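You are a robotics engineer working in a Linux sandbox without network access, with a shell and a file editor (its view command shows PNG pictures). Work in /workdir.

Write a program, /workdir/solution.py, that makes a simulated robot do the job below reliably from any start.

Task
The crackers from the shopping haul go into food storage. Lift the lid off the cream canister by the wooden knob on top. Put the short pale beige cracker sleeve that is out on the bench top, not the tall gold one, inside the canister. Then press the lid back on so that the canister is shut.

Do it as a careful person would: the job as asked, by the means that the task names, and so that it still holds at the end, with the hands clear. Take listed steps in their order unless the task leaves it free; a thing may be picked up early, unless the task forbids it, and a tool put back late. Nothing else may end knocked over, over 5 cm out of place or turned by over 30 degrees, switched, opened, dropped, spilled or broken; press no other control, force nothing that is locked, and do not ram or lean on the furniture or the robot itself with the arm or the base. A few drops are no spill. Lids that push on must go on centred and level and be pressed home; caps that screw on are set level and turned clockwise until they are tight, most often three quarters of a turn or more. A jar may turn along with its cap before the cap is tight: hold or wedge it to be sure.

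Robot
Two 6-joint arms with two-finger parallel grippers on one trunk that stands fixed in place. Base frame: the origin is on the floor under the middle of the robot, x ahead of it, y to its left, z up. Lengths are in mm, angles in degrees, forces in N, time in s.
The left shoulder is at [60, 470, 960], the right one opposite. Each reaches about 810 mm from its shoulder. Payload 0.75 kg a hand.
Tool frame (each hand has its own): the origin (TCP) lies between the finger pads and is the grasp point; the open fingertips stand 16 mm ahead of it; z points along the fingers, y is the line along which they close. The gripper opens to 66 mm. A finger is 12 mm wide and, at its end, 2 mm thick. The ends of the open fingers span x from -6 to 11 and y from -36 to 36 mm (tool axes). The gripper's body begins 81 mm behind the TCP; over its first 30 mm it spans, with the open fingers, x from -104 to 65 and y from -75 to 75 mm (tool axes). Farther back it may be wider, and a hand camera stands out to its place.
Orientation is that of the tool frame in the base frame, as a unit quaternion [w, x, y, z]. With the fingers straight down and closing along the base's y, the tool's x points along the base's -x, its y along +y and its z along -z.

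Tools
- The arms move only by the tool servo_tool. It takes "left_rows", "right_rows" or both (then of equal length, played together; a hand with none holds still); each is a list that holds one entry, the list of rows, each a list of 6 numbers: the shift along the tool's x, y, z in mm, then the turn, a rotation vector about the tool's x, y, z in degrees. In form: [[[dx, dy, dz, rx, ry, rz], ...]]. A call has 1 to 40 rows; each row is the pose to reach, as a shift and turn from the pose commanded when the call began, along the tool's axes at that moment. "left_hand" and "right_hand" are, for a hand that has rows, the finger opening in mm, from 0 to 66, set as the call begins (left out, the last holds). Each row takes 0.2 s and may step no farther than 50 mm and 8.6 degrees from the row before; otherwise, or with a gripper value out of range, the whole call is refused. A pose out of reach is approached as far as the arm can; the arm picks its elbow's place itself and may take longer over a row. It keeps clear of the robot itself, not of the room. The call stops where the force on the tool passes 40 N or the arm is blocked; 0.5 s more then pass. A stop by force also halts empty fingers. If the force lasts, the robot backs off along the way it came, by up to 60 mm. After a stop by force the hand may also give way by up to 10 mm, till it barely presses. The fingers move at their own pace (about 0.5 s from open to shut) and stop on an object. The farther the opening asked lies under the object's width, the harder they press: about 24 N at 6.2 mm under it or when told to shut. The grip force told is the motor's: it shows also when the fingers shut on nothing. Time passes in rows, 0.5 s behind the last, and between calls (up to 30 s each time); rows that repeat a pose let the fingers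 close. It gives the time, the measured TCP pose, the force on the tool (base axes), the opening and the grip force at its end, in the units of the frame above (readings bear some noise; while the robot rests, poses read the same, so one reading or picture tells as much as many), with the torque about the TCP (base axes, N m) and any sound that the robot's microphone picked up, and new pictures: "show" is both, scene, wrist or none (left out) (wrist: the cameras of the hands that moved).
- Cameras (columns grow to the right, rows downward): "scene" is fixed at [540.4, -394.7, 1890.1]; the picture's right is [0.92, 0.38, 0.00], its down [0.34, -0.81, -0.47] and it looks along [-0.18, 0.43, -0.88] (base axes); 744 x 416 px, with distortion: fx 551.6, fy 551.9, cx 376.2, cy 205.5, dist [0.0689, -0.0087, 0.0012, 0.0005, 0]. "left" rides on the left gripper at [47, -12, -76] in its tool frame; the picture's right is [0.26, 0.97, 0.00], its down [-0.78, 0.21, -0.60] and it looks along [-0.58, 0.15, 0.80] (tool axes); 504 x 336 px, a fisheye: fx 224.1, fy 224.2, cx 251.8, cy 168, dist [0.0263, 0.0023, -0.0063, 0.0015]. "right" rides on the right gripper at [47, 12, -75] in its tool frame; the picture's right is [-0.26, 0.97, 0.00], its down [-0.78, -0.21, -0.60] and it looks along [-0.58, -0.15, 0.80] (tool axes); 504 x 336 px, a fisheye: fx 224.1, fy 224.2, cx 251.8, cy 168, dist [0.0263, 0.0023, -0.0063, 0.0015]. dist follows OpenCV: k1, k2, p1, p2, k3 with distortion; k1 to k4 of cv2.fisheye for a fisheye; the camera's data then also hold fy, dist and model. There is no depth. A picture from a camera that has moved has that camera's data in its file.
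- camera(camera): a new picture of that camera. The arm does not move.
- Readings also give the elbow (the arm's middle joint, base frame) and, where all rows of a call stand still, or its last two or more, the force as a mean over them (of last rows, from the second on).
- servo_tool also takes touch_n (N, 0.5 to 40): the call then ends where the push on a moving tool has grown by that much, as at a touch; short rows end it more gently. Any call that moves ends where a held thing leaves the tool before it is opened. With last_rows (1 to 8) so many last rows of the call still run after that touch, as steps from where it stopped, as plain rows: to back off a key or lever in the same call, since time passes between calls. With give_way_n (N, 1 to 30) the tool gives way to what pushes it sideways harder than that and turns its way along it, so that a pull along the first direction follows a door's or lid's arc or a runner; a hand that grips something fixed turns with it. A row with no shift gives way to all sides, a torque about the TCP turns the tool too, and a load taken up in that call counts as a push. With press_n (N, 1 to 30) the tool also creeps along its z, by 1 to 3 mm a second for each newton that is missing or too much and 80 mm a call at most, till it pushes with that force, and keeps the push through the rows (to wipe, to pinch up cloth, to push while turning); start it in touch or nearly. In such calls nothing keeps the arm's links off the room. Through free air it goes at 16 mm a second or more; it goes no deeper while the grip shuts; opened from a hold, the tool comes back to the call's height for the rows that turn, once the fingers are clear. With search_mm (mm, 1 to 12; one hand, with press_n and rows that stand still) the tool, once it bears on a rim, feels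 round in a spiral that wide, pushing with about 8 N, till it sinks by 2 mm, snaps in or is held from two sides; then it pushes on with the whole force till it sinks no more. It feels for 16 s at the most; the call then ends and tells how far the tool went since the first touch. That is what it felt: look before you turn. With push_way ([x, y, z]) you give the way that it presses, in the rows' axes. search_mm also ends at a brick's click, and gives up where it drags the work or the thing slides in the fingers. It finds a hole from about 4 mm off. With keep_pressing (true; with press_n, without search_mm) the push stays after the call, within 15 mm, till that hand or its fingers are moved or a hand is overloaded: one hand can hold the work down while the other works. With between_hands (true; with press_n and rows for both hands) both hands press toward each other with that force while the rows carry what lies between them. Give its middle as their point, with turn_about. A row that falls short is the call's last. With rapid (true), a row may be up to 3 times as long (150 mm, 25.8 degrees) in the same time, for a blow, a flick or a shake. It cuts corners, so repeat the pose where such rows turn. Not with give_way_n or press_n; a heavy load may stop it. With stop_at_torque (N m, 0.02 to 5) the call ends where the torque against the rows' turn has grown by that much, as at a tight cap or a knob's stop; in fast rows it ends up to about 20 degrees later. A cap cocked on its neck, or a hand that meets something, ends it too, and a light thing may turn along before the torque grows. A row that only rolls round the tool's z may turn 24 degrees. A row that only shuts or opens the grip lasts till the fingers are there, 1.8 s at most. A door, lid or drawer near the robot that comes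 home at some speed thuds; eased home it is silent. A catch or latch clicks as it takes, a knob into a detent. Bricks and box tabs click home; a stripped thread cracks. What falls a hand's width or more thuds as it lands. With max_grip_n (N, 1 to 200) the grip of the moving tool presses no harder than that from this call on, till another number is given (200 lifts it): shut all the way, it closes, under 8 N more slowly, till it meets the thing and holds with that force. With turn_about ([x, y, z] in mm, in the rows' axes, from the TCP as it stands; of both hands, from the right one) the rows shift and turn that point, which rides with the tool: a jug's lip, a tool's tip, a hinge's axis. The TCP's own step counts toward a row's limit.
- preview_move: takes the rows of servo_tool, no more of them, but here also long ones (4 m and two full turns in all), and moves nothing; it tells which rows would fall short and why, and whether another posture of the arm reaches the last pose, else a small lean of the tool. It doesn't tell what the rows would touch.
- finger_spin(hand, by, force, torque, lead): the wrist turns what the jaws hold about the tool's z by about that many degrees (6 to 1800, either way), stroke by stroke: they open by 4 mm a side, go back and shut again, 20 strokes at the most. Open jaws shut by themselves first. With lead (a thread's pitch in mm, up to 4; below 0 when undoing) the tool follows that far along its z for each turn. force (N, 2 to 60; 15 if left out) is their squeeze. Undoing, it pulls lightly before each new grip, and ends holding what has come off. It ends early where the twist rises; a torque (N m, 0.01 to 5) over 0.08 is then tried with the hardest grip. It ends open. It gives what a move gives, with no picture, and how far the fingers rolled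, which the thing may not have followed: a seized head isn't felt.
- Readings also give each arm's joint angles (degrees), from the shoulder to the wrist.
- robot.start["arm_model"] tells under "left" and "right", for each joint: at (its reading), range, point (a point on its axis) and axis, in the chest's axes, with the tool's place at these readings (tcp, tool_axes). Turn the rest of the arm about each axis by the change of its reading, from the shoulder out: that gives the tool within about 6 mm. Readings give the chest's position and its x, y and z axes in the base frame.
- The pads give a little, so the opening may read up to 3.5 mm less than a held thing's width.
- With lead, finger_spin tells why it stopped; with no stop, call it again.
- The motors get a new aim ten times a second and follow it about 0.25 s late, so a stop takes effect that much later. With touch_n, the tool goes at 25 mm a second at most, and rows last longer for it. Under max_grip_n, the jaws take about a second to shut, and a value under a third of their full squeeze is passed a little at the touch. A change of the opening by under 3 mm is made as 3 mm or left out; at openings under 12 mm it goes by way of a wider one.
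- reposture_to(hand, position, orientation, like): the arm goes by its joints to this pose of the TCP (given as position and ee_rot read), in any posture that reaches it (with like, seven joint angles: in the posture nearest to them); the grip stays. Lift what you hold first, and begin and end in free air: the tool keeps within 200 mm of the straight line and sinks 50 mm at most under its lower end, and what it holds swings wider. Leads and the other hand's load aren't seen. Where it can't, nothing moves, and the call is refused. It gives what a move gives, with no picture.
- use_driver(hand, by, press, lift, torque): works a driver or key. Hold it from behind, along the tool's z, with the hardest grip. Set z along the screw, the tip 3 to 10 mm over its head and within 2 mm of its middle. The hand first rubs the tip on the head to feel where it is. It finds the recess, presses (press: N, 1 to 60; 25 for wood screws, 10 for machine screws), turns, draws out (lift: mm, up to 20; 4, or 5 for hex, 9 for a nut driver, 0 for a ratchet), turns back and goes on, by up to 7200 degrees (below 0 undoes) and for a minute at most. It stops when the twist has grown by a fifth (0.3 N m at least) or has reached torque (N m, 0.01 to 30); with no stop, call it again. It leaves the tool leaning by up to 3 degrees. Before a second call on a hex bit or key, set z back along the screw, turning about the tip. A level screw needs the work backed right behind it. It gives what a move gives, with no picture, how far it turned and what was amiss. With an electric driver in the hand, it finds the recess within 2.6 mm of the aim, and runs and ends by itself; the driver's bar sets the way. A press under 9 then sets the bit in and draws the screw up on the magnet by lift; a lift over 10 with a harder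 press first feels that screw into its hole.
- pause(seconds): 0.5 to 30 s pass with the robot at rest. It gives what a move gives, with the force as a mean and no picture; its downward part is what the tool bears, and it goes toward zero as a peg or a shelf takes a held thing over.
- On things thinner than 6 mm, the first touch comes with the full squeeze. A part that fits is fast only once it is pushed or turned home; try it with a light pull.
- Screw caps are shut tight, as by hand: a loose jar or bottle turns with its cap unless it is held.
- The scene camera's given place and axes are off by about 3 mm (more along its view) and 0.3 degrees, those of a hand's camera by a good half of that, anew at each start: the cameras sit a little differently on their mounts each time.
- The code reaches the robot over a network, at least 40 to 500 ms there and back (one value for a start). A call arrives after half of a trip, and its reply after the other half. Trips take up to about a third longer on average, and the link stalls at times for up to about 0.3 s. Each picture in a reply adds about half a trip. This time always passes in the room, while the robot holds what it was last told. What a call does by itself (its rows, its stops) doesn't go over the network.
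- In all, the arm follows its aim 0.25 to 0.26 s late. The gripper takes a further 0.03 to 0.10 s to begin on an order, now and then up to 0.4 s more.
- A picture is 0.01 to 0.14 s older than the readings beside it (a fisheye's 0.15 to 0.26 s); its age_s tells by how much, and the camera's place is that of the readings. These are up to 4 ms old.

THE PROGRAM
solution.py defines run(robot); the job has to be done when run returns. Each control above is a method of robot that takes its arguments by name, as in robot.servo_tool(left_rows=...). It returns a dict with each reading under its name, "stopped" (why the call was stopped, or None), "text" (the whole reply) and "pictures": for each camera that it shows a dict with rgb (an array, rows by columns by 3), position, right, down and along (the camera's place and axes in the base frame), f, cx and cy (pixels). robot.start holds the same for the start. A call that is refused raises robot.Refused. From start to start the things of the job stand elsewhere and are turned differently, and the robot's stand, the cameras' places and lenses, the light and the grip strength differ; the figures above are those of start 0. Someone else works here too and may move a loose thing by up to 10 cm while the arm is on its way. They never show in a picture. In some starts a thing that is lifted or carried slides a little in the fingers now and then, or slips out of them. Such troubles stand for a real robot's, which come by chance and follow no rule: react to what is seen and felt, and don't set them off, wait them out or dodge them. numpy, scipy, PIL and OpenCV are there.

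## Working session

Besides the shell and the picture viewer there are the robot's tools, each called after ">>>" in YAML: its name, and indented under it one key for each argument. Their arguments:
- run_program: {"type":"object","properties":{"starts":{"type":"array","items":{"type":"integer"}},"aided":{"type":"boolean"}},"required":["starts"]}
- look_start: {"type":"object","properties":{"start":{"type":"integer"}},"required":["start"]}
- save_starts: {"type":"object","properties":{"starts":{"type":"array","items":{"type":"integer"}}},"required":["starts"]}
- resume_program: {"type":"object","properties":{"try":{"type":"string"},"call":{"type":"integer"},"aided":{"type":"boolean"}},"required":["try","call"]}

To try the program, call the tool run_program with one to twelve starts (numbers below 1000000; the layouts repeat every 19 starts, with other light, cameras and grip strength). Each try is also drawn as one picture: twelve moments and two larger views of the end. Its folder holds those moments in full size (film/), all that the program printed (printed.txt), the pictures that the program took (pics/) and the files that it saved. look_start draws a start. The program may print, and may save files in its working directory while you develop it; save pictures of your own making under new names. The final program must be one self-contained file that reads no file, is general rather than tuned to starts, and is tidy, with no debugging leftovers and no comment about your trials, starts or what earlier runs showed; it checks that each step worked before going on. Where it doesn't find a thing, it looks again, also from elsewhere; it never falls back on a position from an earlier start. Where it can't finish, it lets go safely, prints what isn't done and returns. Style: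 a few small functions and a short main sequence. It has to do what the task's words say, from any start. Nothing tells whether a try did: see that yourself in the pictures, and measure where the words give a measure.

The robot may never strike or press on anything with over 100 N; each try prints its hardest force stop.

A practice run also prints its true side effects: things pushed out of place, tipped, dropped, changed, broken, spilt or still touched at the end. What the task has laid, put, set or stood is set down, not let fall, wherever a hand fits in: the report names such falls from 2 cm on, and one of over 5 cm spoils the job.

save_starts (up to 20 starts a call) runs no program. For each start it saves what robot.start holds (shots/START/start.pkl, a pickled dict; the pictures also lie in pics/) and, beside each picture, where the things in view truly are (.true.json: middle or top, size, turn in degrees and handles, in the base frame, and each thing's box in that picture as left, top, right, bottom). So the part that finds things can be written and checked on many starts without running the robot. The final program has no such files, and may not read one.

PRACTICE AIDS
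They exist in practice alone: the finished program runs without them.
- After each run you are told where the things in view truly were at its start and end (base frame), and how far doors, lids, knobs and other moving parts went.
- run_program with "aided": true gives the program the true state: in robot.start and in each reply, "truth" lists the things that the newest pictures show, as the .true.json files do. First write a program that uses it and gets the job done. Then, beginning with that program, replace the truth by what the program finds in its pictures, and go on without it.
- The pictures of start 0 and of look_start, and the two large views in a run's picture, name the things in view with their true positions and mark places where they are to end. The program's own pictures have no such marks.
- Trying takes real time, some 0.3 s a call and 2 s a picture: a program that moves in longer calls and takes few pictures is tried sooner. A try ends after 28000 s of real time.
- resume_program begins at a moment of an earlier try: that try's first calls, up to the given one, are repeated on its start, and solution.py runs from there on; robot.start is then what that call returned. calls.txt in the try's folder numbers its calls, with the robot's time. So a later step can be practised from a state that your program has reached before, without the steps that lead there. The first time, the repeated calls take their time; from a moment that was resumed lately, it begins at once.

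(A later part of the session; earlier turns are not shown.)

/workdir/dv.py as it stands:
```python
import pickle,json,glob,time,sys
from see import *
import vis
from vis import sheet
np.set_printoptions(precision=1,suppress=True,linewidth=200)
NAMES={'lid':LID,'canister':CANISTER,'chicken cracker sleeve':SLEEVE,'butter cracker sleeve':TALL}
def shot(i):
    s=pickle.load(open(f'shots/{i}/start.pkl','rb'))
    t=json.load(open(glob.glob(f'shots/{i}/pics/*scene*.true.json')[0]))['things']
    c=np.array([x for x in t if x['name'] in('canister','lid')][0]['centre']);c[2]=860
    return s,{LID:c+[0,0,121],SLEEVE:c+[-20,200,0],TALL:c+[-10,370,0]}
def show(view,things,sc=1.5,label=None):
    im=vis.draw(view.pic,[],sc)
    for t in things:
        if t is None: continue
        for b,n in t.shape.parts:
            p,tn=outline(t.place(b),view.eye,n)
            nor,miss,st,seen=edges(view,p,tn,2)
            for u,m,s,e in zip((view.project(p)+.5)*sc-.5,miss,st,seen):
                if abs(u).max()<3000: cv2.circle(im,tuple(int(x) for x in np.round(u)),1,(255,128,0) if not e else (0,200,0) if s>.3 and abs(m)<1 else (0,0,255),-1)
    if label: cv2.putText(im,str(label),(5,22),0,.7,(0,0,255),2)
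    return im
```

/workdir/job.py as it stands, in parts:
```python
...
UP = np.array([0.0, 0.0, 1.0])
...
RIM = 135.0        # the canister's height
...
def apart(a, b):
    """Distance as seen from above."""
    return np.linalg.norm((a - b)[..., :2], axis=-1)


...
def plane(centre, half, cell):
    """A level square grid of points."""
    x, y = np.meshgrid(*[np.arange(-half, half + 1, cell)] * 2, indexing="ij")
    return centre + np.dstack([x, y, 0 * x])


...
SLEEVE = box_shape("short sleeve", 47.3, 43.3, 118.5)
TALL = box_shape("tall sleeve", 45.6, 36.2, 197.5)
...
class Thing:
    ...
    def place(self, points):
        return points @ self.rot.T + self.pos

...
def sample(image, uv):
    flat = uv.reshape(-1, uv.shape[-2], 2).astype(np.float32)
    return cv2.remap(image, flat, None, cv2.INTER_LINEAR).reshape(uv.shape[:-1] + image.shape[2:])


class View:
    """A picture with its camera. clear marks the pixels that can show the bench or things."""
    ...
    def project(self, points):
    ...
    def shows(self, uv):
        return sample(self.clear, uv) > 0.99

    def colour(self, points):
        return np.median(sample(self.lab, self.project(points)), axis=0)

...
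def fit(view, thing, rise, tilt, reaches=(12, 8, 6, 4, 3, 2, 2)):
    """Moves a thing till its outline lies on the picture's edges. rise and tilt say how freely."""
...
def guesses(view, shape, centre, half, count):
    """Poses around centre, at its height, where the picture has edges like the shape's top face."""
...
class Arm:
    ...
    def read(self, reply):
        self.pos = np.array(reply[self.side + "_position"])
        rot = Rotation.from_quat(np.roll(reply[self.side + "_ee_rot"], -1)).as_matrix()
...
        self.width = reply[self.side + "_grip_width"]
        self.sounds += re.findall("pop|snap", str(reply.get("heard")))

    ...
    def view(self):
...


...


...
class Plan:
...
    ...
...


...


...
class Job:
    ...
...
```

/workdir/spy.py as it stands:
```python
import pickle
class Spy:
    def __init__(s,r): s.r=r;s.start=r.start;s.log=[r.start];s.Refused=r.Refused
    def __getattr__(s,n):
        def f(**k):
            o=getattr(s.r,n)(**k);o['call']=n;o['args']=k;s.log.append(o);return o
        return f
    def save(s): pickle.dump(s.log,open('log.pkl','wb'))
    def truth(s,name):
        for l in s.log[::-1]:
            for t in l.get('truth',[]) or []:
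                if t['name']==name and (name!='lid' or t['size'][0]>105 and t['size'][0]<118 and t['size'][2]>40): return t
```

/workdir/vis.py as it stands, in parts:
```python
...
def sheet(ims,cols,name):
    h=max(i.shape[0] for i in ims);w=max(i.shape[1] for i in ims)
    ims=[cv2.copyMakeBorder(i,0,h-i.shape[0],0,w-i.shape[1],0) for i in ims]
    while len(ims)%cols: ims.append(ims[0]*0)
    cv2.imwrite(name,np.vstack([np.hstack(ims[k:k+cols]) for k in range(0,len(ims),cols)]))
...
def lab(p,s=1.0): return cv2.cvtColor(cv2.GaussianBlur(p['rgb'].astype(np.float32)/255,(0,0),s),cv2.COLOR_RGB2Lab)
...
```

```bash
                thing = thing.turned(thing.righting(), view.eye)
                if abs(thing.pos[2] - guess.pos[2]) < 30:
                    found.append(replace(thing, pos=at_height(thing.pos, guess.pos[2])))
    things = {}
    for thing in sorted(found, key=Thing.merit, reverse=True):
        if all(apart(thing.pos, other.pos) > 0.8 * (thing.shape.radius + other.shape.radius) + 15 for other in things.values()):
            things.setdefault(thing.shape, thing)
    return things


def bare_bench(view, grid):
    """For each point of a 5 mm grid on the bench around the canister: how far it is from anything but plain bench."""
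    rough = np.linalg.norm(np.dstack(np.gradient(cv2.GaussianBlur(view.tone, (0, 0), 0.8), axis=(0, 1))), axis=2)
    uv = view.project(grid)
    rough, shown = sample(cv2.dilate(rough, np.ones((3, 3))), uv), view.shows(uv)
    around = shown & (np.abs(apart(grid, grid.mean((0, 1))) - 100) < 25)
    if around.sum() < 100:
        return np.zeros(shown.shape)
    smooth = (shown & (rough < 0.35 + 1.8 * np.percentile(rough[around], 30))).astype(np.uint8)
    _, patches = cv2.connectedComponents(cv2.morphologyEx(smooth, cv2.MORPH_OPEN, np.ones((5, 5))), connectivity=4)
    bench = (patches == np.bincount(patches[around], weights=patches[around] > 0).argmax()) & (patches > 0)
    return 5 * cv2.distanceTransform(np.pad(bench, 1).astype(np.uint8), cv2.DIST_L2, 5)[1:-1, 1:-1] - 25 * view.on_hand


# ---------------------------------------------------------------- moving

LIMITS = np.array([[-120, 120], [-60, 72], [24, 150], [-120, 120], [12, 116], [-168, 168]])
ROW_STEPS = np.array([3.4, 3.4, 5.4, 8, 8, 8])      # what each joint alone may turn in one row


def hand_rot(azimuth, lean):
    """The hand leaning from straight down towards azimuth, its camera on top and looking down."""
    side = heading(azimuth - 90)
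    ahead = turn(side * lean) @ -UP
    return np.column_stack([np.cross(side, ahead), side, ahead])


def leeway(joints):
    """Degrees left to the nearest joint limit."""
    return min((joints - LIMITS[:, 0]).min(), (LIMITS[:, 1] - joints).min())


class Arm:
    """pos is the TCP as read; rot is its orientation, corrected by twist from what the hand's camera saw."""

    def __init__(self, robot, side):
        self.robot, self.side = robot, side
        model = robot.start["arm_model"][side]
        corners = np.array([model["point"][1], model["point"][3], model["point"][5], model["tcp"]])
        self.shoulder = corners[0] + robot.start["chest position"]
        self.links = np.linalg.norm(np.diff(corners, axis=0), axis=1)
        self.twist, self.lag, self.learnt = np.eye(3), np.zeros(6), np.zeros((2, 6))
        self.blind, self.sounds = {}, []
        self.held, self.trail = None, []
        self.read(robot.start)

    def forward(self, q):
        upper = Rotation.from_euler("ZY", q[..., :2], degrees=True)
        fore = upper * Rotation.from_euler("Y", q[..., 2:3], degrees=True)
        hand = fore * Rotation.from_euler("ZYZ", q[..., 3:], degrees=True)
        return self.shoulder + sum(r.apply(UP * a) for r, a in zip((upper, fore, hand), self.links)), hand.as_matrix()

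    def inverse(self, pos, rot):
        """Joint angles with the elbow up; out of reach, the elbow comes out straight."""
        a, b, c = self.links
        wrist = pos - c * rot[..., 2] - self.shoulder
        far = np.linalg.norm(wrist, axis=-1)
        bend = np.arccos(np.clip((far * far - a * a - b * b) / (2 * a * b), -1, 1))
        yaw = np.arctan2(wrist[..., 1], wrist[..., 0])
        pitch = np.arccos(wrist[..., 2] / far) - np.arctan2(b * np.sin(bend), a + b * np.cos(bend))
        m = Rotation.from_euler("ZY", np.stack([yaw, pitch + bend], -1)).inv().as_matrix() @ rot
        return np.degrees(np.stack([yaw, pitch, bend, np.arctan2(m[..., 1, 2], m[..., 0, 2]),
                                    np.arccos(m[..., 2, 2].clip(-1, 1)), np.arctan2(m[..., 2, 1], -m[..., 2, 0])], -1))

    def read(self, reply):
        self.pos = np.array(reply[self.side + "_position"])
        rot = Rotation.from_quat(np.roll(reply[self.side + "_ee_rot"], -1)).as_matrix()
        self.q, self.rot = self.inverse(self.pos, rot), self.twist @ rot
        self.width = reply[self.side + "_grip_width"]
        self.sounds += re.findall("pop|snap", str(reply.get("heard")))

    def friction(self, q):
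        """By how much each joint ends beyond its aim, after falling and after rising."""
        out = apart(self.forward(q)[0], self.shoulder)
        return self.learnt + [[0.15, out / 240, 0.8, 0.3, 0.45, 0.3], [-0.15, -0.2, -0.3, -0.3, -0.1, -0.3]]

    def send(self, aims, **options):
        """Plays joint aims; the first is the one that the arm has now."""
        for first in range(0, len(aims) - 1, 40):
            pos, rot = self.forward(np.array(aims[first:first + 41]))
            rows = np.hstack([(pos[1:] - pos[0]) @ rot[0], rotvec(rot[0].T @ rot[1:])])
            reply = self.robot.servo_tool(**{self.side + "_rows": [rows.round(3).tolist()]}, **options)
            self.read(reply)
            if reply["stopped"]:
                self.learnt = np.zeros((2, 6))
                self.lag = self.friction(self.q).mean(0)
                raise Setback(f"the {self.side} arm stopped: {reply['stopped']}")

    def follow(self, path, touching=False):
        """Runs through joint angles, aiming off by the joints' friction, which is learnt in free air."""
        if leeway(np.array(path)) < -10 and leeway(path[-1]) < leeway(self.q):
            raise Setback(f"a place is out of the {self.side} arm's reach")
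        lag, way, mark, aims = self.lag, np.zeros(6), self.q, [self.q - self.lag]
        for q in path:
            going = np.abs(q - mark) > 0.08
            way, mark = np.where(going, np.sign(q - mark), way), np.where(going, q, mark)
            falling, rising = self.friction(q)
            lag = np.where(way < 0, falling, np.where(way > 0, rising, lag))
            count = int((np.abs(q - lag - aims[-1]) / ROW_STEPS).sum()) + 1
            aims += list(np.linspace(aims[-1], q - lag, count + 1)[1:])
        self.send(aims + aims[-1:] * 2)
        miss = self.q - path[-1]
        self.lag = lag + miss
        if not touching:
            self.learnt = np.clip(self.learnt + 0.6 * np.array([way < 0, way > 0]) * np.clip(miss, -1, 1), -1.5, 1.5)

    def line(self, pos, rot, step=15, touching=False):
        count = int(max(np.linalg.norm(pos - self.pos) / step, np.linalg.norm(rotvec(rot @ self.rot.T)) / 3)) + 1
        places, rots = between((self.pos, self.rot), (pos, rot), count)
        self.follow(self.inverse(places, self.twist.T @ rots), touching)

    def settle(self, pos, rot, within=2.0, tries=3):
        for _ in range(tries):
            self.line(pos, rot, step=8)
            if np.linalg.norm((self.pos - pos) * [1, 1, 0.5]) < within:
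                break

    def travel(self, pos, rot):
        """Goes by the joints: for the empty hand, high over the bench."""
        self.twist = np.eye(3)
        self.follow(np.linspace(self.q, self.inverse(pos, rot), 4)[1:])

    def fingers(self, opening):
        self.send([self.q - self.lag] * 7, **{self.side + "_hand": opening})

    def view(self):
        """The hand camera's picture. The fingers are what has been dark in all pictures with this opening."""
        view = View(self.robot.camera(camera=self.side)["pictures"][self.side])
        view.eye, view.axes = self.pos + self.twist @ (view.eye - self.pos), view.axes @ self.twist.T
        opening = round(self.width / 22)
        self.blind[opening] = self.blind.get(opening, True) & (view.lab[..., 0] < 36)
        view.clear = 1 - cv2.dilate(self.blind[opening].astype(np.float32), np.ones((7, 7)))
        return view

    def level(self, thing):
        """Takes a thing just seen to stand truly upright, and corrects the hand's orientation by it."""
        fix = thing.righting()
        self.twist, self.rot = fix @ self.twist, fix @ self.rot
        return thing.turned(fix, self.pos)


# ---------------------------------------------------------------- planning

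def hand_points(opening):
    """Points all over the fingers, the gripper's body and the wrist, in the tool frame."""
    fingers = [(x * (6 + 0.3 * s), y * (opening / 2 + 3 + 0.42 * s), 16 - s)
               for s in range(0, 97, 8) for x in (-1, 0, 1) for y in (-1, 1)]
    body = product(np.linspace(-104, 65, 9), np.linspace(-75, 75, 7), (-81, -135))
    return np.vstack([fingers, list(body), lathe((50, -170), (50, -220))[::4]])


def in_hand(thing, pos, rot):
    """A thing's pose in the frame of a hand at this pose."""
    return replace(thing, pos=rot.T @ (thing.pos - pos), rot=rot.T @ thing.rot)


def carrying(held, pos, rot):
    """The pose of a hand with this orientation that brings the foot of what it holds to pos."""
    return pos - rot @ held.pos, rot


def lookout(pos, rot):
    """The pose from which a hand looks at what it will take at this pose."""
    return at_height(pos - 100 * heading(bearing(rot[:, 2])), HIGH), rot


def margin(arm, poses, obstacles, load=None):
    """How safe a way through hand poses is, in mm: from the obstacles, the bench and the joints' limits."""
    corners = np.array([p for p, _ in poses]), np.array([r for _, r in poses])
    if leeway(arm.inverse(*corners)) < 0:
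        return -np.inf
    places, rots = map(np.concatenate, zip(*[between(a, b, 6) for a, b in zip(poses[:1] + poses, poses)]))
    points = hand_points(OPEN) @ rots.transpose(0, 2, 1) + places[:, None]
    gaps = [30, 15 + 2 * leeway(arm.inverse(places, rots)), points[..., 2].min() - BENCH]
    if load:
        points = np.hstack([points, load.place(load.shape.parts[0][0][::4]) @ rots.transpose(0, 2, 1) + places[:, None]])
    for thing in obstacles:
        gap = np.maximum(apart(points, thing.pos) - thing.shape.radius, points[..., 2] - thing.pos[2] - thing.shape.height)
        gaps.append(gap.min())
    return min(gaps)


@dataclass
class Plan:
    """Which hand takes a thing, how, and where it brings it."""
    arm: Arm
    thing: Thing
    azimuth: float
    lean: float
    depth: float              # the TCP under the thing's top
    goal: np.ndarray = None
    swing: float = 0.0        # how far the thing is turned on the way, or tipped over the canister
    merit: float = 0.0

    def grip(self, thing=None):
        """The hand's pose on the thing, square to its faces if it has any."""
        thing, azimuth = thing or self.thing, self.azimuth
        if thing.shape is SLEEVE:
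            azimuth += (bearing(thing.rot[:, 0]) - azimuth + 45) % 90 - 45
        return thing.pos + UP * (thing.shape.height - self.depth), hand_rot(azimuth, self.lean)

    def rate(self, route, obstacles):
        """Rates the way to the thing and on along route(plan, held)."""
        pos, rot = self.grip()
        self.merit = margin(self.arm, [lookout(pos, rot), (pos + UP * 45, rot), (pos, rot)], obstacles)
        if self.merit > 0:
            held = in_hand(self.thing, pos, rot)
            self.merit = min(self.merit, margin(self.arm, [(pos, rot)] + route(self, held), obstacles, held))
        self.merit -= 0.5 * abs(self.lean - 30)
        return self


def best(plans):
    return max((plan for plan in plans if plan.merit > 0), key=lambda plan: plan.merit, default=None)


def lid_grips(arms, lid):
    for arm, offset, lean in product(arms, (22, -22, 40, -40), (32, 42, 55)):
        yield Plan(arm, lid, bearing(lid.pos - arm.shoulder) + offset, lean, 1.5)


def sleeve_grips(arms, sleeve, depth):
    for arm, face, lean in product(arms, range(0, 360, 90), (20, 30, 42, 55)):
        azimuth = bearing(sleeve.rot[:, 0]) + face
        if heading(azimuth) @ heading(bearing(sleeve.pos - arm.shoulder)) > 0.2:
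            yield Plan(arm, sleeve, azimuth, lean, depth)


def shifting_route(plan, held):
    """Up, across to just over the goal, turning by the plan's swing."""
    start, rot = plan.thing.pos, plan.grip()[1]
    z = max(start[2], plan.goal[2]) + (42 if held.shape is LID else 20)
    turned = turn(UP * plan.swing) @ rot
    return [carrying(held, at_height(start, z), rot), carrying(held, at_height(plan.goal, z), turned),
            carrying(held, plan.goal + UP * 16, turned)]


def stowing_route(plan, held):
    """Up, tipped by the plan's swing to ease the reach, to where the canister shows, and over its mouth."""
    start, rot = plan.thing.pos, plan.grip()[1]
    tipped, over = turn(heading(plan.azimuth - 90) * plan.swing) @ rot, plan.goal + UP * (RIM + 26)
    return [carrying(held, start + UP * 50, rot), carrying(held, at_height(start, over[2]), tipped),
            carrying(held, over - 80 * heading(plan.azimuth), tipped), carrying(held, over, tipped)]


def stowing_plan(arms, sleeve, canister, obstacles):
    plans = []
    for grip, tip in product(sleeve_grips(arms, sleeve, 11), (0, 16)):
        plan = replace(grip, goal=canister.pos, swing=tip).rate(stowing_route, obstacles + [canister])
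        if plan.merit > 0:
            pos, rot = plan.grip(replace(sleeve, pos=canister.pos + UP * 75))
            plan.merit = min(plan.merit, margin(plan.arm, [(pos, rot), (pos - UP * 60, rot)], obstacles)) - 0.1 * tip
            plans.append(plan)
    return best(plans)


# ---------------------------------------------------------------- the job

class Job:
    def __init__(self, robot):
        self.robot = robot
        self.arms = [Arm(robot, "left"), Arm(robot, "right")]
        self.things, self.views = {}, []

    def others(self, *shapes):
        return [thing for shape, thing in self.things.items() if shape not in shapes]

    @staticmethod
    def post(arm, inward=20, out=260, azimuth=20):
        """A pose at the arm's own side from which its camera overlooks the bench."""
        way = -np.sign(arm.shoulder[1]) * inward
        return at_height(arm.shoulder + out * heading(way), HIGH + 60), hand_rot(way + azimuth, 45)

    def park(self):
        for arm in self.arms:
            if np.linalg.norm(arm.pos - self.post(arm)[0]) > 25:
                arm.travel(*self.post(arm))

    def look_around(self):
        self.park()
        yield View(self.robot.camera(camera="scene")["pictures"]["scene"])
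        for arm in self.arms:
            yield arm.view()
        for inward, out in ((40, 380), (55, 480), (25, 420)):
            for arm in self.arms:
                arm.travel(*self.post(arm, inward, out))
                view = arm.view()
                self.park()
                yield view

    def survey(self, *wanted):
        """Looks, from more and more places, till the wanted things are found."""
        found, self.views = {}, []
        for view in self.look_around():
            self.views.append(view)
            if not all(shape in found for shape in wanted) or TALL not in {**found, **self.things}:
                found = {**recognise(view, np.array([500.0, 0, BENCH])), **found}
            if LID in found and found[LID].pos[2] > BENCH + SEATED / 2:
                found[CANISTER] = Thing(CANISTER, found[LID].pos - UP * SEATED)
            if len(self.views) >= 3 and all(shape in found for shape in wanted) and (TALL in {**found, **self.things} or len(self.views) > 5):
                break
        self.things.update(found)
        for shape in wanted:
            if shape not in found:
                raise Setback(f"the {shape.name} was not found")

    def free_spots(self, radius, near):
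        """Places on bare bench with room for this radius, nearest to near first."""
        grid = plane(at_height(self.things[CANISTER].pos, BENCH), 340, 5)
        room = np.max([bare_bench(view, grid) for view in self.views], axis=0)[::4, ::4]
        spots = grid[::4, ::4][room > radius]
        return spots[np.argsort(apart(spots, near) - 2 * np.minimum(room[room > radius], radius + 25))]

    def track(self, arm, thing, half=0, tilt=0.3):
        """Finds a thing again with the hand's camera, within half of where it was, and levels the hand by it."""
        view = arm.view()
        if arm.held:
            view.hide(self.check_hold(arm, view))
        fits = [fit(view, guess, 8, tilt) for guess in [thing] + guesses(view, thing.shape, thing.pos, half + 15, 6)]
        fits = [t for t in fits if convincing(view, t) and abs(t.pos[2] - thing.pos[2]) < 35]
        if not fits:
            raise Setback(f"the {thing.shape.name} is not where it was")
        return arm.level(max(fits, key=Thing.merit))

    def check_hold(self, arm, view=None):
        """Checks that the thing is still in the fingers, and measures how it sits there."""
        if arm.width < 12:
            raise Setback(f"the {arm.held.shape.name} is not in the fingers")
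        view = view or arm.view()
        expected = replace(arm.held, pos=arm.pos + arm.rot @ arm.held.pos, rot=arm.rot @ arm.held.rot)
        thing = max((fit(view, replace(expected, pos=expected.pos - UP * slid), 8, 3) for slid in (0, 10)), key=Thing.merit)
        if thing.score < 0.6:
            return expected
        arm.held = in_hand(thing, arm.pos, arm.rot)
        return thing

    def pick(self, plan):
        """Goes to the thing by sight, step by step, and grips it."""
        arm, planned = plan.arm, plan.grip()
        arm.travel(*lookout(*planned))
        thing = self.track(arm, plan.thing, 120, 4)
        if apart(thing.pos, plan.thing.pos) > 30 or np.linalg.norm(rotvec(plan.grip(thing)[1] @ planned[1].T)) > 15:
            self.things[thing.shape] = replace(thing, pos=at_height(thing.pos, plan.thing.pos[2]))
            raise Setback(f"the {thing.shape.name} has moved")
        for lift in (45, 45, 0, 0):
            pos, rot = plan.grip(thing)
            if np.linalg.norm(arm.pos - pos - UP * lift) > (5 if lift else 2.5):
                arm.settle(pos + UP * lift, rot)
                thing = self.track(arm, thing, 0, 2 if thing.shape is LID else 0.3)
        if np.linalg.norm(arm.pos - plan.grip(thing)[0]) > 7:
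            raise Setback(f"the fingers did not get round the {thing.shape.name}")
        arm.trail = [(arm.pos, arm.rot)]
        arm.fingers(0)
        arm.held, plan.thing = in_hand(thing, arm.pos, arm.rot), thing
        arm.blind.pop(round(arm.width / 22), None)
        self.check_hold(arm)

    def carry(self, arm, *poses):
        for pos, rot in poses:
            arm.trail.append((arm.pos, arm.rot))
            arm.line(pos, rot, step=min(15, 2 + np.linalg.norm(pos - arm.pos) / 8))
            if arm.width < 12:
                raise Setback(f"the {arm.held.shape.name} slipped out of the fingers")

    def withdraw(self, arm):
        """Lets go, and goes up and back."""
        arm.held = None
        if arm.width < OPEN - 3:
            arm.fingers(OPEN)
        if arm.pos[2] < HIGH - 15:
            arm.line(at_height(arm.pos, min(arm.pos[2] + 45, HIGH)), arm.rot, step=8)
            arm.line(*lookout(arm.pos, arm.rot))

    def shift(self, plan):
        """Takes a thing and sets it down on the bench at the plan's goal."""
        arm, rise = plan.arm, plan.goal[2] - plan.thing.pos[2]
        self.pick(plan)
        plan.goal = at_height(plan.goal, plan.thing.pos[2] + rise)
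        self.carry(arm, *shifting_route(plan, arm.held))
        self.check_hold(arm)
        arm.line(*carrying(arm.held, plan.goal - UP * 5, arm.rot), step=3, touching=True)
        self.withdraw(arm)

    def back_off(self):
        """After a setback: what is still held goes back where it was taken, and the hands go clear."""
        for arm in self.arms:
            while arm.held and arm.trail and arm.width > 12:
                arm.line(*arm.trail.pop(), step=8, touching=True)
            self.withdraw(arm)

    def take_lid_off(self):
        self.survey(LID, CANISTER)
        lid = self.things[LID]
        if lid.pos[2] > BENCH + SEATED / 2:
            nearest = min(self.arms, key=lambda arm: apart(arm.shoulder, lid.pos))
            aside = lid.pos + 170 * np.sign(nearest.shoulder[1]) * heading(90)
            spots = [spot for spot in self.free_spots(LID.radius + 12, aside) if apart(spot, lid.pos) > 150][:40:4]
            plan = best(replace(grip, goal=spot).rate(shifting_route, self.others(LID, CANISTER))
                        for spot in spots for grip in lid_grips([nearest], lid))
            if not plan:
                raise Setback("there is no way to put the lid aside")
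            self.shift(plan)
            return False
        return True

    def relay_plan(self, sleeve, canister):
        """A move of the sleeve over the bench to where a hand can take it on into the canister."""
        obstacles, options = self.others(SLEEVE, CANISTER), []
        taker = min(self.arms, key=lambda arm: apart(arm.shoulder, canister.pos))
        near = canister.pos + 140 * unit(sleeve.pos - canister.pos) + 70 * unit(taker.shoulder - canister.pos)
        spots = [spot for spot in self.free_spots(SLEEVE.radius + 12, near) if apart(spot, canister.pos) > 110][:30]
        for spot, swing in product(spots, range(-45, 45, 15)):
            onward = stowing_plan([taker], Thing(SLEEVE, spot, turn(UP * swing) @ sleeve.rot), canister, obstacles)
            if onward:
                options.append((onward.merit, spot, swing))
        plans = []
        for merit, spot, swing in sorted(options, key=lambda option: -option[0])[:12]:
            for grip in sleeve_grips(self.arms, sleeve, 20):
                plans.append(replace(grip, goal=spot, swing=swing).rate(shifting_route, obstacles + [canister]))
                plans[-1].merit = min(plans[-1].merit, merit) + 0.01 * merit
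        return best(plans)

    def stow(self, plan, canister):
        arm = plan.arm
        self.pick(plan)
        self.carry(arm, *stowing_route(plan, arm.held)[:3])
        canister = self.track(arm, canister, 120)
        plan.goal, rot = canister.pos, plan.grip()[1]
        self.carry(arm, stowing_route(plan, arm.held)[3], carrying(arm.held, canister.pos + UP * 70, rot))
        canister = self.track(arm, canister)
        pos, _ = carrying(arm.held, canister.pos + 8 * heading(plan.azimuth), rot)
        fingers_at_rim = canister.pos[2] + RIM - 31 + 0.6 * plan.lean
        arm.line(at_height(pos, max(pos[2], fingers_at_rim)), rot, step=5, touching=True)
        arm.held = None
        arm.fingers(arm.width + 8)
        arm.line(arm.pos + UP * 45, rot, step=6)
        self.withdraw(arm)

    def put_sleeve_in(self):
        self.survey(CANISTER, SLEEVE)
        sleeve, canister = self.things[SLEEVE], self.things[CANISTER]
        if apart(sleeve.pos, canister.pos) < 35:
            return True
        direct = stowing_plan(self.arms, sleeve, canister, self.others(SLEEVE, CANISTER))
        relay = None if direct and direct.merit > 12 else self.relay_plan(sleeve, canister)
        if relay and (not direct or relay.merit > direct.merit + 5):
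            self.shift(relay)
        elif direct:
            self.stow(direct, canister)
        else:
            raise Setback("there is no way to bring the sleeve to the canister")
        return False

    def press_lid_on(self):
        self.survey(LID, CANISTER)
        lid, canister = self.things[LID], self.things[CANISTER]
        plan = best(replace(grip, goal=canister.pos + UP * SEATED).rate(shifting_route, self.others(LID, CANISTER))
                    for grip in lid_grips(self.arms, lid))
        if not plan:
            raise Setback("there is no way to bring the lid to the canister")
        arm, (pos, rot) = plan.arm, plan.grip(Thing(LID, plan.goal))
        arm.travel(*lookout(pos, rot))
        canister = self.track(arm, canister, 120, 4)
        for lift in (60, 25):
            arm.settle(canister.pos + UP * (SEATED + 42 + lift), rot)
            canister = self.track(arm, canister)
        twist = arm.twist
        self.withdraw(arm)
        self.pick(plan)
        plan.goal = canister.pos + UP * SEATED
        self.carry(arm, shifting_route(plan, arm.held)[0])
        arm.rot, arm.twist = twist @ arm.twist.T @ arm.rot, twist
        self.carry(arm, carrying(arm.held, plan.goal + UP * 42 - 75 * heading(plan.azimuth), rot))
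        if apart(self.track(arm, canister, 120).pos, canister.pos) > 10:
            raise Setback("the canister has moved")
        rot = turn(np.degrees(np.cross(rot @ arm.held.rot[:, 2], UP))) @ rot
        self.carry(arm, carrying(arm.held, plan.goal + UP * 42, rot))
        arm.trail.append((arm.pos, arm.rot))
        self.check_hold(arm)
        pos, _ = carrying(arm.held, plan.goal, rot)
        arm.settle(pos + UP * 19, rot, within=0.8, tries=6)
        arm.sounds.clear()
        for lift in (10, 2, -5, -10):
            arm.line(pos + UP * lift, rot, step=2, touching=True)
            if "snap" in arm.sounds:
                break
            if lift < 5 and arm.pos[2] > pos[2] + 9:
                raise Setback("the lid came down on the rim")
        if "snap" not in arm.sounds:
            raise Setback("the lid did not snap home")
        self.withdraw(arm)
        return arm.sounds[-1] == "snap"


def persist(job, step, rounds=8):
    """Repeats a step till it reports its work done. Returns None then, else the last trouble."""
    trouble = "it could not be confirmed"
    for _ in range(rounds):
        try:
            if step():
                return None
        except (Setback, job.robot.Refused) as setback:
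            trouble = str(setback)
            print("Starting over:", trouble)
            job.back_off()
    return trouble


def run(robot):
    job = Job(robot)
    steps = [("taking the lid off", job.take_lid_off),
             ("putting the sleeve in", job.put_sleeve_in),
             ("pressing the lid on", job.press_lid_on)]
    for number, (name, step) in enumerate(steps):
        trouble = persist(job, step)
        if trouble:
            print("Not done:", ", ".join(name for name, _ in steps[number:]), "-", trouble)
            break
    job.park()
EOF
cat > devrun.py <<'EOF'
import importlib,pickle,time,sys,traceback
import numpy as np
import job as J
from spy import Spy
np.set_printoptions(precision=1,suppress=True,linewidth=200)
def run(robot,entry=None):
    robot=Spy(robot);ev=[]
    def T():
        o=''
        for n,k in (('lid','lid'),('canister','can'),('chicken cracker sleeve','slv')):
            t=robot.truth(n)
            if t: o+=' %s %d,%d,%d/%d'%(k,*t['centre'],t['tilt'])
        return o and ' |'+o
    def P(*a): print('%3d'%(len(robot.log)-1),*a,T())
    def th(t): return '%s %s r%s %.2f/%.2f'%(t.shape.name,t.pos,J.rotvec(t.rot),t.score,t.seen)
    def wrap(cls,name,after):
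        f=getattr(cls,name)
        def g(*a,**k):
            t0=time.process_time()
            r=f(*a,**k);after(r,time.process_time()-t0,*a,**k);return r
        setattr(cls,name,g)
    def view(v,dt,arm): ev.append((len(robot.log)-1,'view',arm.twist.copy(),arm.pos.copy(),v.clear>0.5))
    wrap(J.Arm,'view',view)
    wrap(J.Arm,'level',lambda r,dt,arm,t:(P('   see',th(t),'tcp',arm.pos),ev.append((len(robot.log)-1,'see',t.shape.name,t.pos,t.rot))))
    wrap(J.Job,'check_hold',lambda r,dt,job,arm,v=None:P('   held',th(r),'in hand',arm.held.pos,'w',arm.width))
    wrap(J.Job,'survey',lambda r,dt,job,*w:P('survey %d views %.1fs'%(len(job.views),dt),'; '.join('%s %s %.2f'%(t.shape.name[:5],t.pos.round().astype(int),t.score) for t in job.things.values())))
    f=J.Job.pick
    def pick(job,p,*a,**k):
        P('PICK',p.arm.side,p.thing.shape.name,'az %.0f lean %.0f swing %.0f merit %.1f'%(p.azimuth,p.lean,p.swing,p.merit),'goal',p.goal);return f(job,p,*a,**k)
    J.Job.pick=pick
    def line(r,dt,arm,pos,rot,step=15,touching=False):
        if touching or arm.held is not None and step==8: P('   %s'%('touch' if touching else 'settle'),'err',arm.pos-pos,'w',arm.width,arm.sounds[-1:])
    wrap(J.Arm,'line',line)
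    g=J.Job.back_off
    def back(job): P('BACK OFF',robot.log[-1].get('heard'));return g(job)
    J.Job.back_off=back
    try: (entry or J.run)(robot)
    finally:
        P('end');robot.save();pickle.dump(ev,open('ev.pkl','wb'))
EOF
cat > solution.py <<'EOF'
import sys
sys.path.insert(0,'/workdir')
from devrun import run
EOF
cat > t_plan.py <<'EOF'
import pickle,time,json,glob
from job import *
import job as J
np.set_printoptions(precision=1,suppress=True,linewidth=200)
class R: pass
for i in (0,1,3,12,8,10):
    s=pickle.load(open(f'shots/{i}/start.pkl','rb'));r=R();r.start=s
    j=Job(r);v=View(s['pictures']['scene']);t0=time.time()
    j.things=recognise(v,np.array([500.,0,860]));j.views=[v]
    print(i,{k.name:(t.pos.round(),round(t.score,2)) for k,t in j.things.items()},round(time.time()-t0,1))
    lid=j.things[LID];j.things[CANISTER]=can=Thing(CANISTER,lid.pos-UP*SEATED)
    def show(p):
        print('    ',p and (p.arm.side,round(p.azimuth),p.lean,p.swing,round(p.merit,1),p.goal-can.pos),round(time.time()-t0,1))
    j.survey=lambda *a:None
    got=[]
    j.shift=lambda p:(show(p),got.append(p))
    j.stow=lambda p,c:show(p)
    j.take_lid_off();j.things[LID]=Thing(LID,got[-1].goal)
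    j.put_sleeve_in();p=got[-1];j.things[SLEEVE]=Thing(SLEEVE,p.goal,turn(UP*p.swing)@p.thing.rot)
    j.put_sleeve_in()
EOF
python t_plan.py
```

```text
0 {'short sleeve': (array([482., 145., 860.]), np.float64(0.92)), 'lid': (array([502., -51., 981.]), np.float64(0.89)), 'tall sleeve': (array([494., 311., 860.]), np.float64(0.87))} 0.8
     ('right', 65, 32, 0.0, 29.0, array([ -60., -160.,    0.])) 0.8
     ('left', 3, 20, 15, np.float64(20.2), array([-200.,  100.,    0.])) 2.8
     ('right', 18, 42, 0, np.float64(20.0), array([0., 0., 0.])) 2.9
1 {'short sleeve': (array([385., 158., 860.]), np.float64(0.95)), 'tall sleeve': (array([394., 328., 860.]), np.float64(0.95)), 'lid': (array([407., -41., 981.]), np.float64(0.82))} 0.6
     ('right', 73, 32, 0.0, 29.0, array([   0., -180.,    0.])) 0.9
     ('left', 1, 20, 30, np.float64(18.1), array([-80., 120.,   0.])) 3.7
     ('right', 31, 30, 16, np.float64(17.9), array([0., 0., 0.])) 3.8
3 {'short sleeve': (array([531., 104., 860.]), np.float64(0.98)), 'tall sleeve': (array([539., 276., 860.]), np.float64(0.96)), 'lid': (array([554., -97., 981.]), np.float64(0.86))} 0.6
     ('right', 59, 42, 0.0, 24.0, array([   0., -160.,    0.])) 0.7
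     ('left', 0, 55, 15, np.float64(12.4), array([-80., 100.,   0.])) 2.2
     ('right', 15, 55, 0, np.float64(13.5), array([0., 0., 0.])) 2.2
12 {'short sleeve': (array([382., 102., 860.]), np.float64(0.98)), 'tall sleeve': (array([392., 270., 860.]), np.float64(0.83)), 'lid': (array([ 403., -101.,  981.]), np.float64(0.77)), 'canister': (array([ 826., -411.,  860.]), np.float64(0.76))} 0.6Traceback (most recent call last):
  File "/workdir/t_plan.py", line 18, in <module>
    j.take_lid_off();j.things[LID]=Thing(LID,got[-1].goal)
    ~~~~~~~~~~~~~~^^
  File "/workdir/job.py", line 679, in take_lid_off
    raise Setback("there is no way to put the lid aside")
job.Setback: there is no way to put the lid aside
```

```bash
cd /workdir; wc job.py; python - <<'EOF'
import re
s=open('job.py').read()
s=s.replace('''    smooth = (shown & (rough < 0.35 + 1.8 * np.percentile(rough[around], 30))).astype(np.uint8)
''','''    lab = sample(cv2.GaussianBlur(view.lab, (0, 0), 2), uv)
    tint = 100 * lab[..., 1:] / (lab[..., :1] + 16)
    alike = np.linalg.norm(tint - np.median(tint[around], axis=0), axis=2) < 5
    smooth = (shown & alike & (rough < 0.35 + 1.8 * np.percentile(rough[around], 30))).astype(np.uint8)
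''')
s=s.replace("gaps = [30, 15 + 2 * leeway","gaps = [22, 10 + 2 * leeway")
s=s.replace("plan.goal + UP * (RIM + 26)","plan.goal + UP * (RIM + 23 + 0.4 * plan.swing)")
s=s.replace('''    merit: float = 0.0

    def grip''','''    margin: float = 0.0

    def merit(self):
        return self.margin - 0.4 * abs(self.lean - 30) - 0.05 * abs(self.swing)

    def grip''')
s=s.replace('''        self.merit = margin(self.arm, [lookout(pos, rot), (pos + UP * 45, rot), (pos, rot)], obstacles)
        if self.merit > 0:
            held = in_hand(self.thing, pos, rot)
            self.merit = min(self.merit, margin(self.arm, [(pos, rot)] + route(self, held), obstacles, held))
        self.merit -= 0.5 * abs(self.lean - 30)
''','''        self.margin = margin(self.arm, [lookout(pos, rot), (pos + UP * 45, rot), (pos, rot)], obstacles)
        if self.margin > 0:
            held = in_hand(self.thing, pos, rot)
            self.margin = min(self.margin, margin(self.arm, [(pos, rot)] + route(self, held), obstacles, held))
''')
s=s.replace("if plan.merit > 0), key=lambda plan: plan.merit, default=None)","if plan and plan.margin > 3), key=Plan.merit, default=None)")
s=s.replace('''        if plan.merit > 0:
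            pos, rot = plan.grip(replace(sleeve, pos=canister.pos + UP * 75))
            plan.merit = min(plan.merit, margin(plan.arm, [(pos, rot), (pos - UP * 60, rot)], obstacles)) - 0.1 * tip
''','''        if plan.margin > 0:
            pos, rot = plan.grip(replace(sleeve, pos=canister.pos + UP * 70))
            plan.margin = min(plan.margin, margin(plan.arm, [(pos, rot), (pos - UP * 60, rot)], obstacles))
''')
s=s.replace("options.append((onward.merit, spot, swing))","options.append((onward.merit(), spot, swing))")
s=s.replace('''        plans = []
        for merit, spot, swing in sorted(options, key=lambda option: -option[0])[:12]:
            for grip in sleeve_grips(self.arms, sleeve, 20):
                plans.append(replace(grip, goal=spot, swing=swing).rate(shifting_route, obstacles + [canister]))
                plans[-1].merit = min(plans[-1].merit, merit) + 0.01 * merit
        return best(plans)
''','''        plans = [(merit, best(replace(grip, goal=spot, swing=swing).rate(shifting_route, obstacles + [canister])
                              for grip in sleeve_grips(self.arms, sleeve, 20)))
                 for merit, spot, swing in sorted(options, key=lambda option: -option[0])[:25]]
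        return max(((merit + plan.merit(), plan) for merit, plan in plans if plan), key=lambda pair: pair[0], default=(0, None))[1]
''')
s=s.replace('''        relay = None if direct and direct.merit > 12 else self.relay_plan(sleeve, canister)
        if relay and (not direct or relay.merit > direct.merit + 5):''','''        relay = None if direct and (direct.merit() > 12 or self.relayed) else self.relay_plan(sleeve, canister)
        if relay:
            self.relayed = True''')
s=s.replace("self.things, self.views = {}, []\n","self.things, self.views, self.relayed = {}, [], False\n")
open('job.py','w').write(s)
EOF
sed -i 's/round(p.merit,1)/round(p.merit(),1),round(p.margin,1)/; s/for i in (0,1,3,12,8,10)/for i in (0,1,3,14,2,15)/' t_plan.py; sed -i 's/p.swing,p.merit)/p.swing,p.merit())/' devrun.py; python t_plan.py
cat > t_free.py <<'EOF'
import pickle,sys
from job import *
from vis import sheet
from dv import shot
import dv
def pic(v,c):
    grid=plane(c,340,5);room=bare_bench(v,grid)
    im=sample(v.pic['rgb'],v.project(grid))[:,:,::-1].copy()
    m=room>-25*v.on_hand
    im[m]=im[m]*[.6,1,.6];m=room>44;im[m]=im[m]*[1,1,.3]
    return cv2.resize(im[::-1,::-1],None,fx=1.6,fy=1.6)
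if __name__=='__main__':
    ims=[]
    for i in range(19):
        s,T=shot(i);ims.append(pic(View(s['pictures']['scene']),T[dv.LID]-UP*121))
    sheet(ims,7,'view/a.png')
EOF
python t_free.py
```

```text
  797  4580 37665 job.py
0 {'short sleeve': (array([482., 145., 860.]), np.float64(0.92)), 'lid': (array([502., -51., 981.]), np.float64(0.89)), 'tall sleeve': (array([494., 311., 860.]), np.float64(0.87))} 0.7
     ('right', 65, 32, 0.0, 21.2, 22, array([ -60., -160.,    0.])) 0.7
     ('left', 3, 30, 30, 20.5, 22, array([-80., 140.,   0.])) 2.2
     ('right', 33, 42, 16, 16.4, 22, array([0., 0., 0.])) 2.2
1 {'short sleeve': (array([385., 158., 860.]), np.float64(0.95)), 'tall sleeve': (array([394., 328., 860.]), np.float64(0.95)), 'lid': (array([407., -41., 981.]), np.float64(0.82))} 0.6
     ('right', 73, 32, 0.0, 21.2, 22, array([   0., -180.,    0.])) 0.8
     ('left', 1, 30, 30, 20.5, 22, array([-80., 120.,   0.])) 3.8
     ('right', 31, 30, 16, 21.2, 22, array([0., 0., 0.])) 3.8
3 {'short sleeve': (array([531., 104., 860.]), np.float64(0.98)), 'tall sleeve': (array([539., 276., 860.]), np.float64(0.96)), 'lid': (array([554., -97., 981.]), np.float64(0.86))} 0.6
     ('right', 59, 42, 0.0, 17.2, 22, array([   0., -160.,    0.])) 0.7
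     ('left', 0, 42, 15, 16.4, 22, array([-80., 120.,   0.])) 2.3
     ('right', 15, 42, 16, 16.4, 22, array([0., 0., 0.])) 2.3
14 {'short sleeve': (array([455., 268., 860.]), np.float64(0.93)), 'lid': (array([449., -89., 981.]), np.float64(0.7))} 0.7
     ('right', 66, 32, 0.0, 21.2, 22, array([ -20., -220.,    0.])) 0.7
     ('left', 0, 30, 0, 22.0, 22, array([-80.,  80.,   0.])) 2.8
     ('right', 0, 30, 16, np.float64(21.0), np.float64(21.8), array([0., 0., 0.])) 2.9
2 {'short sleeve': (array([476., 155., 860.]), np.float64(0.93)), 'lid': (array([502., -50., 981.]), np.float64(0.9))} 0.6
     ('right', 66, 32, 0.0, 21.2, 22, array([   0., -180.,    0.])) 0.7
     ('left', 1, 30, 15, 21.2, 22, array([-80., 100.,   0.])) 1.6
     ('right', 16, 42, 16, 16.4, 22, array([0., 0., 0.])) 1.7
15 {'tall sleeve': (array([537., 278., 860.]), np.float64(0.98)), 'short sleeve': (array([529., 107., 860.]), np.float64(0.88)), 'lid': (array([549., -96., 981.]), np.float64(0.74))} 0.6
     ('right', 59, 42, 0.0, 17.2, 22, array([   0., -200.,    0.])) 0.7
     ('left', 1, 42, 0, 17.2, 22, array([-80.,  80.,   0.])) 1.5
     ('right', 1, 42, 16, 16.4, 22, array([0., 0., 0.])) 1.5
```

View /workdir/view/a.png

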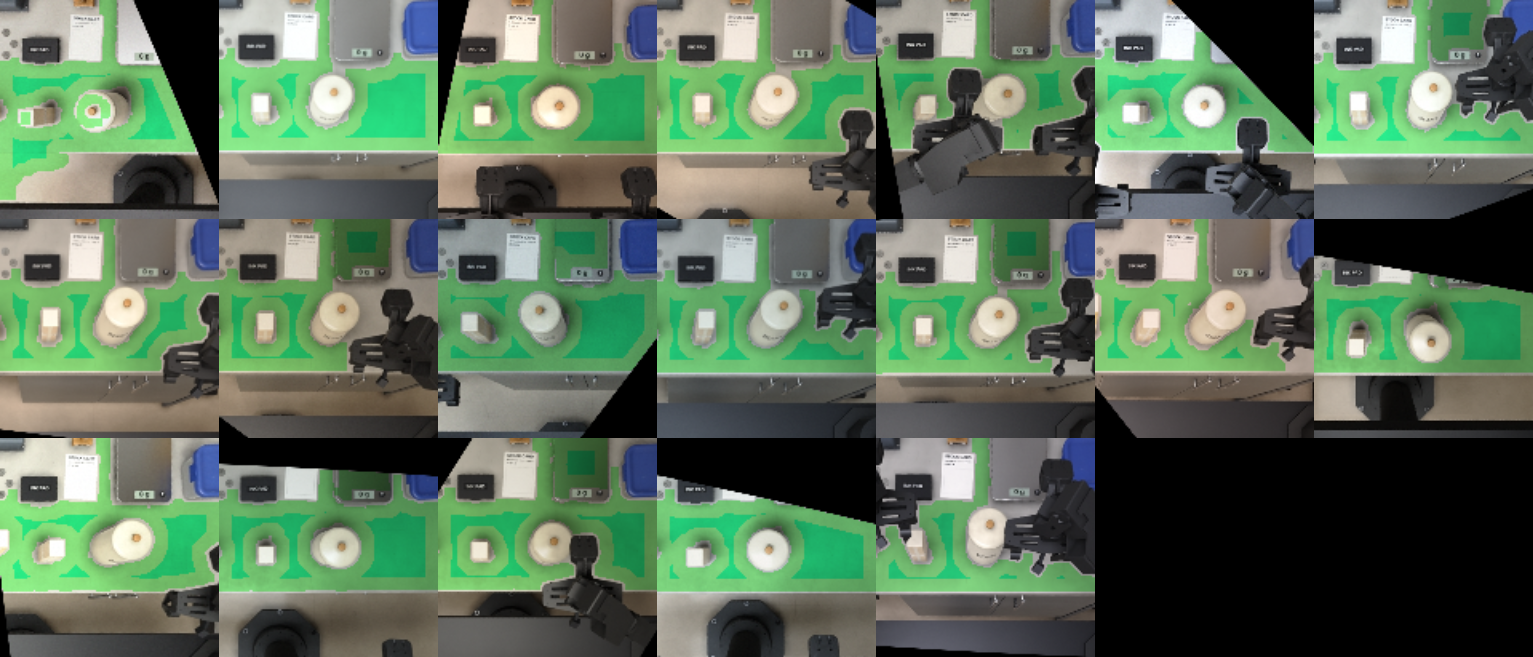

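```bash
cd /workdir; cat > t_edge.py <<'EOF'
import pickle,sys
from job import *
from dv import shot
import dv
np.set_printoptions(precision=2,suppress=True,linewidth=200)
for i in range(19):
    s,T=shot(i);v=View(s['pictures']['scene']);c=T[dv.LID]-UP*121;o=[]
    for sg in (0.8,1.6):
        rough=np.linalg.norm(np.dstack(np.gradient(cv2.GaussianBlur(v.tone,(0,0),sg),axis=(0,1))),axis=2)
        grid=plane(c,340,5);uv=v.project(grid);r=sample(cv2.dilate(rough,np.ones((3,3))),uv);sh=v.shows(uv)
        ar=sh&(np.abs(apart(grid,c)-100)<25)
        rel=grid-c
        e=np.where(sh,r,9)[(rel[:,0,0]>-150)&(rel[:,0,0]<-110)].max(0)
        fr=sh&(rel[...,0]>-100)&(rel[...,0]<60)&(rel[...,1]<-130)&(rel[...,1]>-200)
        o+=['| p30 %.2f free p90 %.2f edge min %.2f p10 %.2f'%(np.percentile(r[ar],30),np.percentile(r[fr],90) if fr.any() else 0,e.min(),np.percentile(e,10))]
    print(i,*o)
s,T=shot(14);v=View(s['pictures']['scene'])
for sh in (SLEEVE,TALL):
  for g in guesses(v,sh,np.array([500,0,860.]),500,10):
    t=fit(v,g,3,.3,(4,3,2,2));print(sh.name,t.pos,round(t.score,2),round(t.seen,2),v.colour(t.place(sh.top*[.6,.6,1])))
EOF
python t_edge.py
```

```text
0 | p30 0.51 free p90 0.68 edge min 0.61 p10 0.77 | p30 0.28 free p90 0.35 edge min 0.39 p10 0.51
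1 | p30 0.21 free p90 0.27 edge min 2.94 p10 3.12 | p30 0.13 free p90 0.17 edge min 2.31 p10 2.49
2 | p30 0.25 free p90 0.31 edge min 1.19 p10 1.45 | p30 0.15 free p90 0.18 edge min 0.88 p10 1.06
3 | p30 0.30 free p90 0.40 edge min 1.44 p10 1.87 | p30 0.18 free p90 0.22 edge min 1.01 p10 1.55
4 | p30 0.43 free p90 2.80 edge min 0.39 p10 0.56 | p30 0.27 free p90 2.94 edge min 0.16 p10 0.27
5 | p30 0.45 free p90 3.33 edge min 1.16 p10 2.71 | p30 0.25 free p90 3.37 edge min 0.86 p10 1.95
6 | p30 0.30 free p90 4.92 edge min 2.17 p10 2.53 | p30 0.19 free p90 3.41 edge min 1.59 p10 1.81
7 | p30 0.23 free p90 0.80 edge min 0.49 p10 1.52 | p30 0.15 free p90 0.79 edge min 0.43 p10 1.05
8 | p30 0.37 free p90 5.45 edge min 0.43 p10 1.54 | p30 0.23 free p90 3.56 edge min 0.18 p10 1.13
9 | p30 0.47 free p90 0.63 edge min 1.93 p10 2.00 | p30 0.25 free p90 0.32 edge min 1.43 p10 1.50
10 | p30 0.27 free p90 3.79 edge min 1.75 p10 2.00 | p30 0.17 free p90 2.83 edge min 1.35 p10 1.48
11 | p30 0.26 free p90 5.11 edge min 2.16 p10 2.68 | p30 0.17 free p90 3.46 edge min 1.77 p10 2.14
12 | p30 0.23 free p90 5.90 edge min 1.64 p10 2.00 | p30 0.16 free p90 4.03 edge min 1.34 p10 1.62
13 | p30 0.24 free p90 0.28 edge min 2.32 p10 2.57 | p30 0.18 free p90 0.16 edge min 1.75 p10 1.87
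14 | p30 0.40 free p90 0.53 edge min 2.93 p10 3.51 | p30 0.25 free p90 0.30 edge min 2.19 p10 2.46
15 | p30 0.29 free p90 0.37 edge min 1.35 p10 1.65 | p30 0.17 free p90 0.19 edge min 1.03 p10 1.24
16 | p30 0.29 free p90 5.29 edge min 0.47 p10 1.60 | p30 0.22 free p90 3.70 edge min 0.34 p10 1.18
17 | p30 0.31 free p90 0.39 edge min 1.10 p10 1.41 | p30 0.19 free p90 0.22 edge min 0.85 p10 1.09
18 | p30 0.23 free p90 5.32 edge min 1.74 p10 2.12 | p30 0.15 free p90 3.64 edge min 1.41 p10 1.70
short sleeve [428.8  109.51 858.62] 0.83 1.0 [99.82  0.    0.14]
short sleeve [747.9  220.19 859.82] 0.66 1.0 [ 53.09 -18.92   7.17]
short sleeve [869.89  84.42 860.47] 0.66 1.0 [ 37.58   0.84 -19.87]
short sleeve [ 975.63 -332.47  860.01] 0.54 1.0 [ 39.   -24.02  16.57]
short sleeve [454.36 267.18 859.92] 0.93 0.53 [63.84  0.    0.  ]
short sleeve [579.26 185.3  859.6 ] 0.53 1.0 [25.13 -0.48 -0.52]
short sleeve [751.49 255.72 859.98] 0.49 1.0 [ 50.16  -1.25 -19.41]
short sleeve [579.52 131.73 859.73] 0.59 1.0 [24.03 -0.63  0.06]
short sleeve [ 216.28 -261.14  860.13] 0.52 1.0 [49.12  1.27 11.73]
short sleeve [ 284.26 -391.34  860.17] 0.67 1.0 [21.12 -0.54  0.87]
tall sleeve [413.51 135.72 860.25] 0.65 1.0 [99.81 -0.07  0.23]
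tall sleeve [ 922.57 -269.17  860.57] 0.52 1.0 [ 39.23 -23.88  16.94]
tall sleeve [705.76 235.42 859.96] 0.57 1.0 [ 54.56 -16.23   4.94]
tall sleeve [578.07 203.51 860.3 ] 0.6 1.0 [24.01 -0.51 -0.44]
tall sleeve [552.83 157.31 860.15] 0.58 1.0 [24.08 -0.33  0.08]
tall sleeve [697.23  71.45 859.89] 0.48 1.0 [65.41 10.51 36.71]
tall sleeve [711.35 270.65 860.13] 0.37 0.88 [ 48.04  -1.2  -19.37]
tall sleeve [ 968.68 -213.28  860.46] 0.54 1.0 [74.59 25.53 67.17]
tall sleeve [818.29 110.32 859.25] 0.65 1.0 [ 37.45   0.99 -20.29]
tall sleeve [ 978.52 -200.32  859.82] 0.51 1.0 [73.63 27.65 68.18]
```

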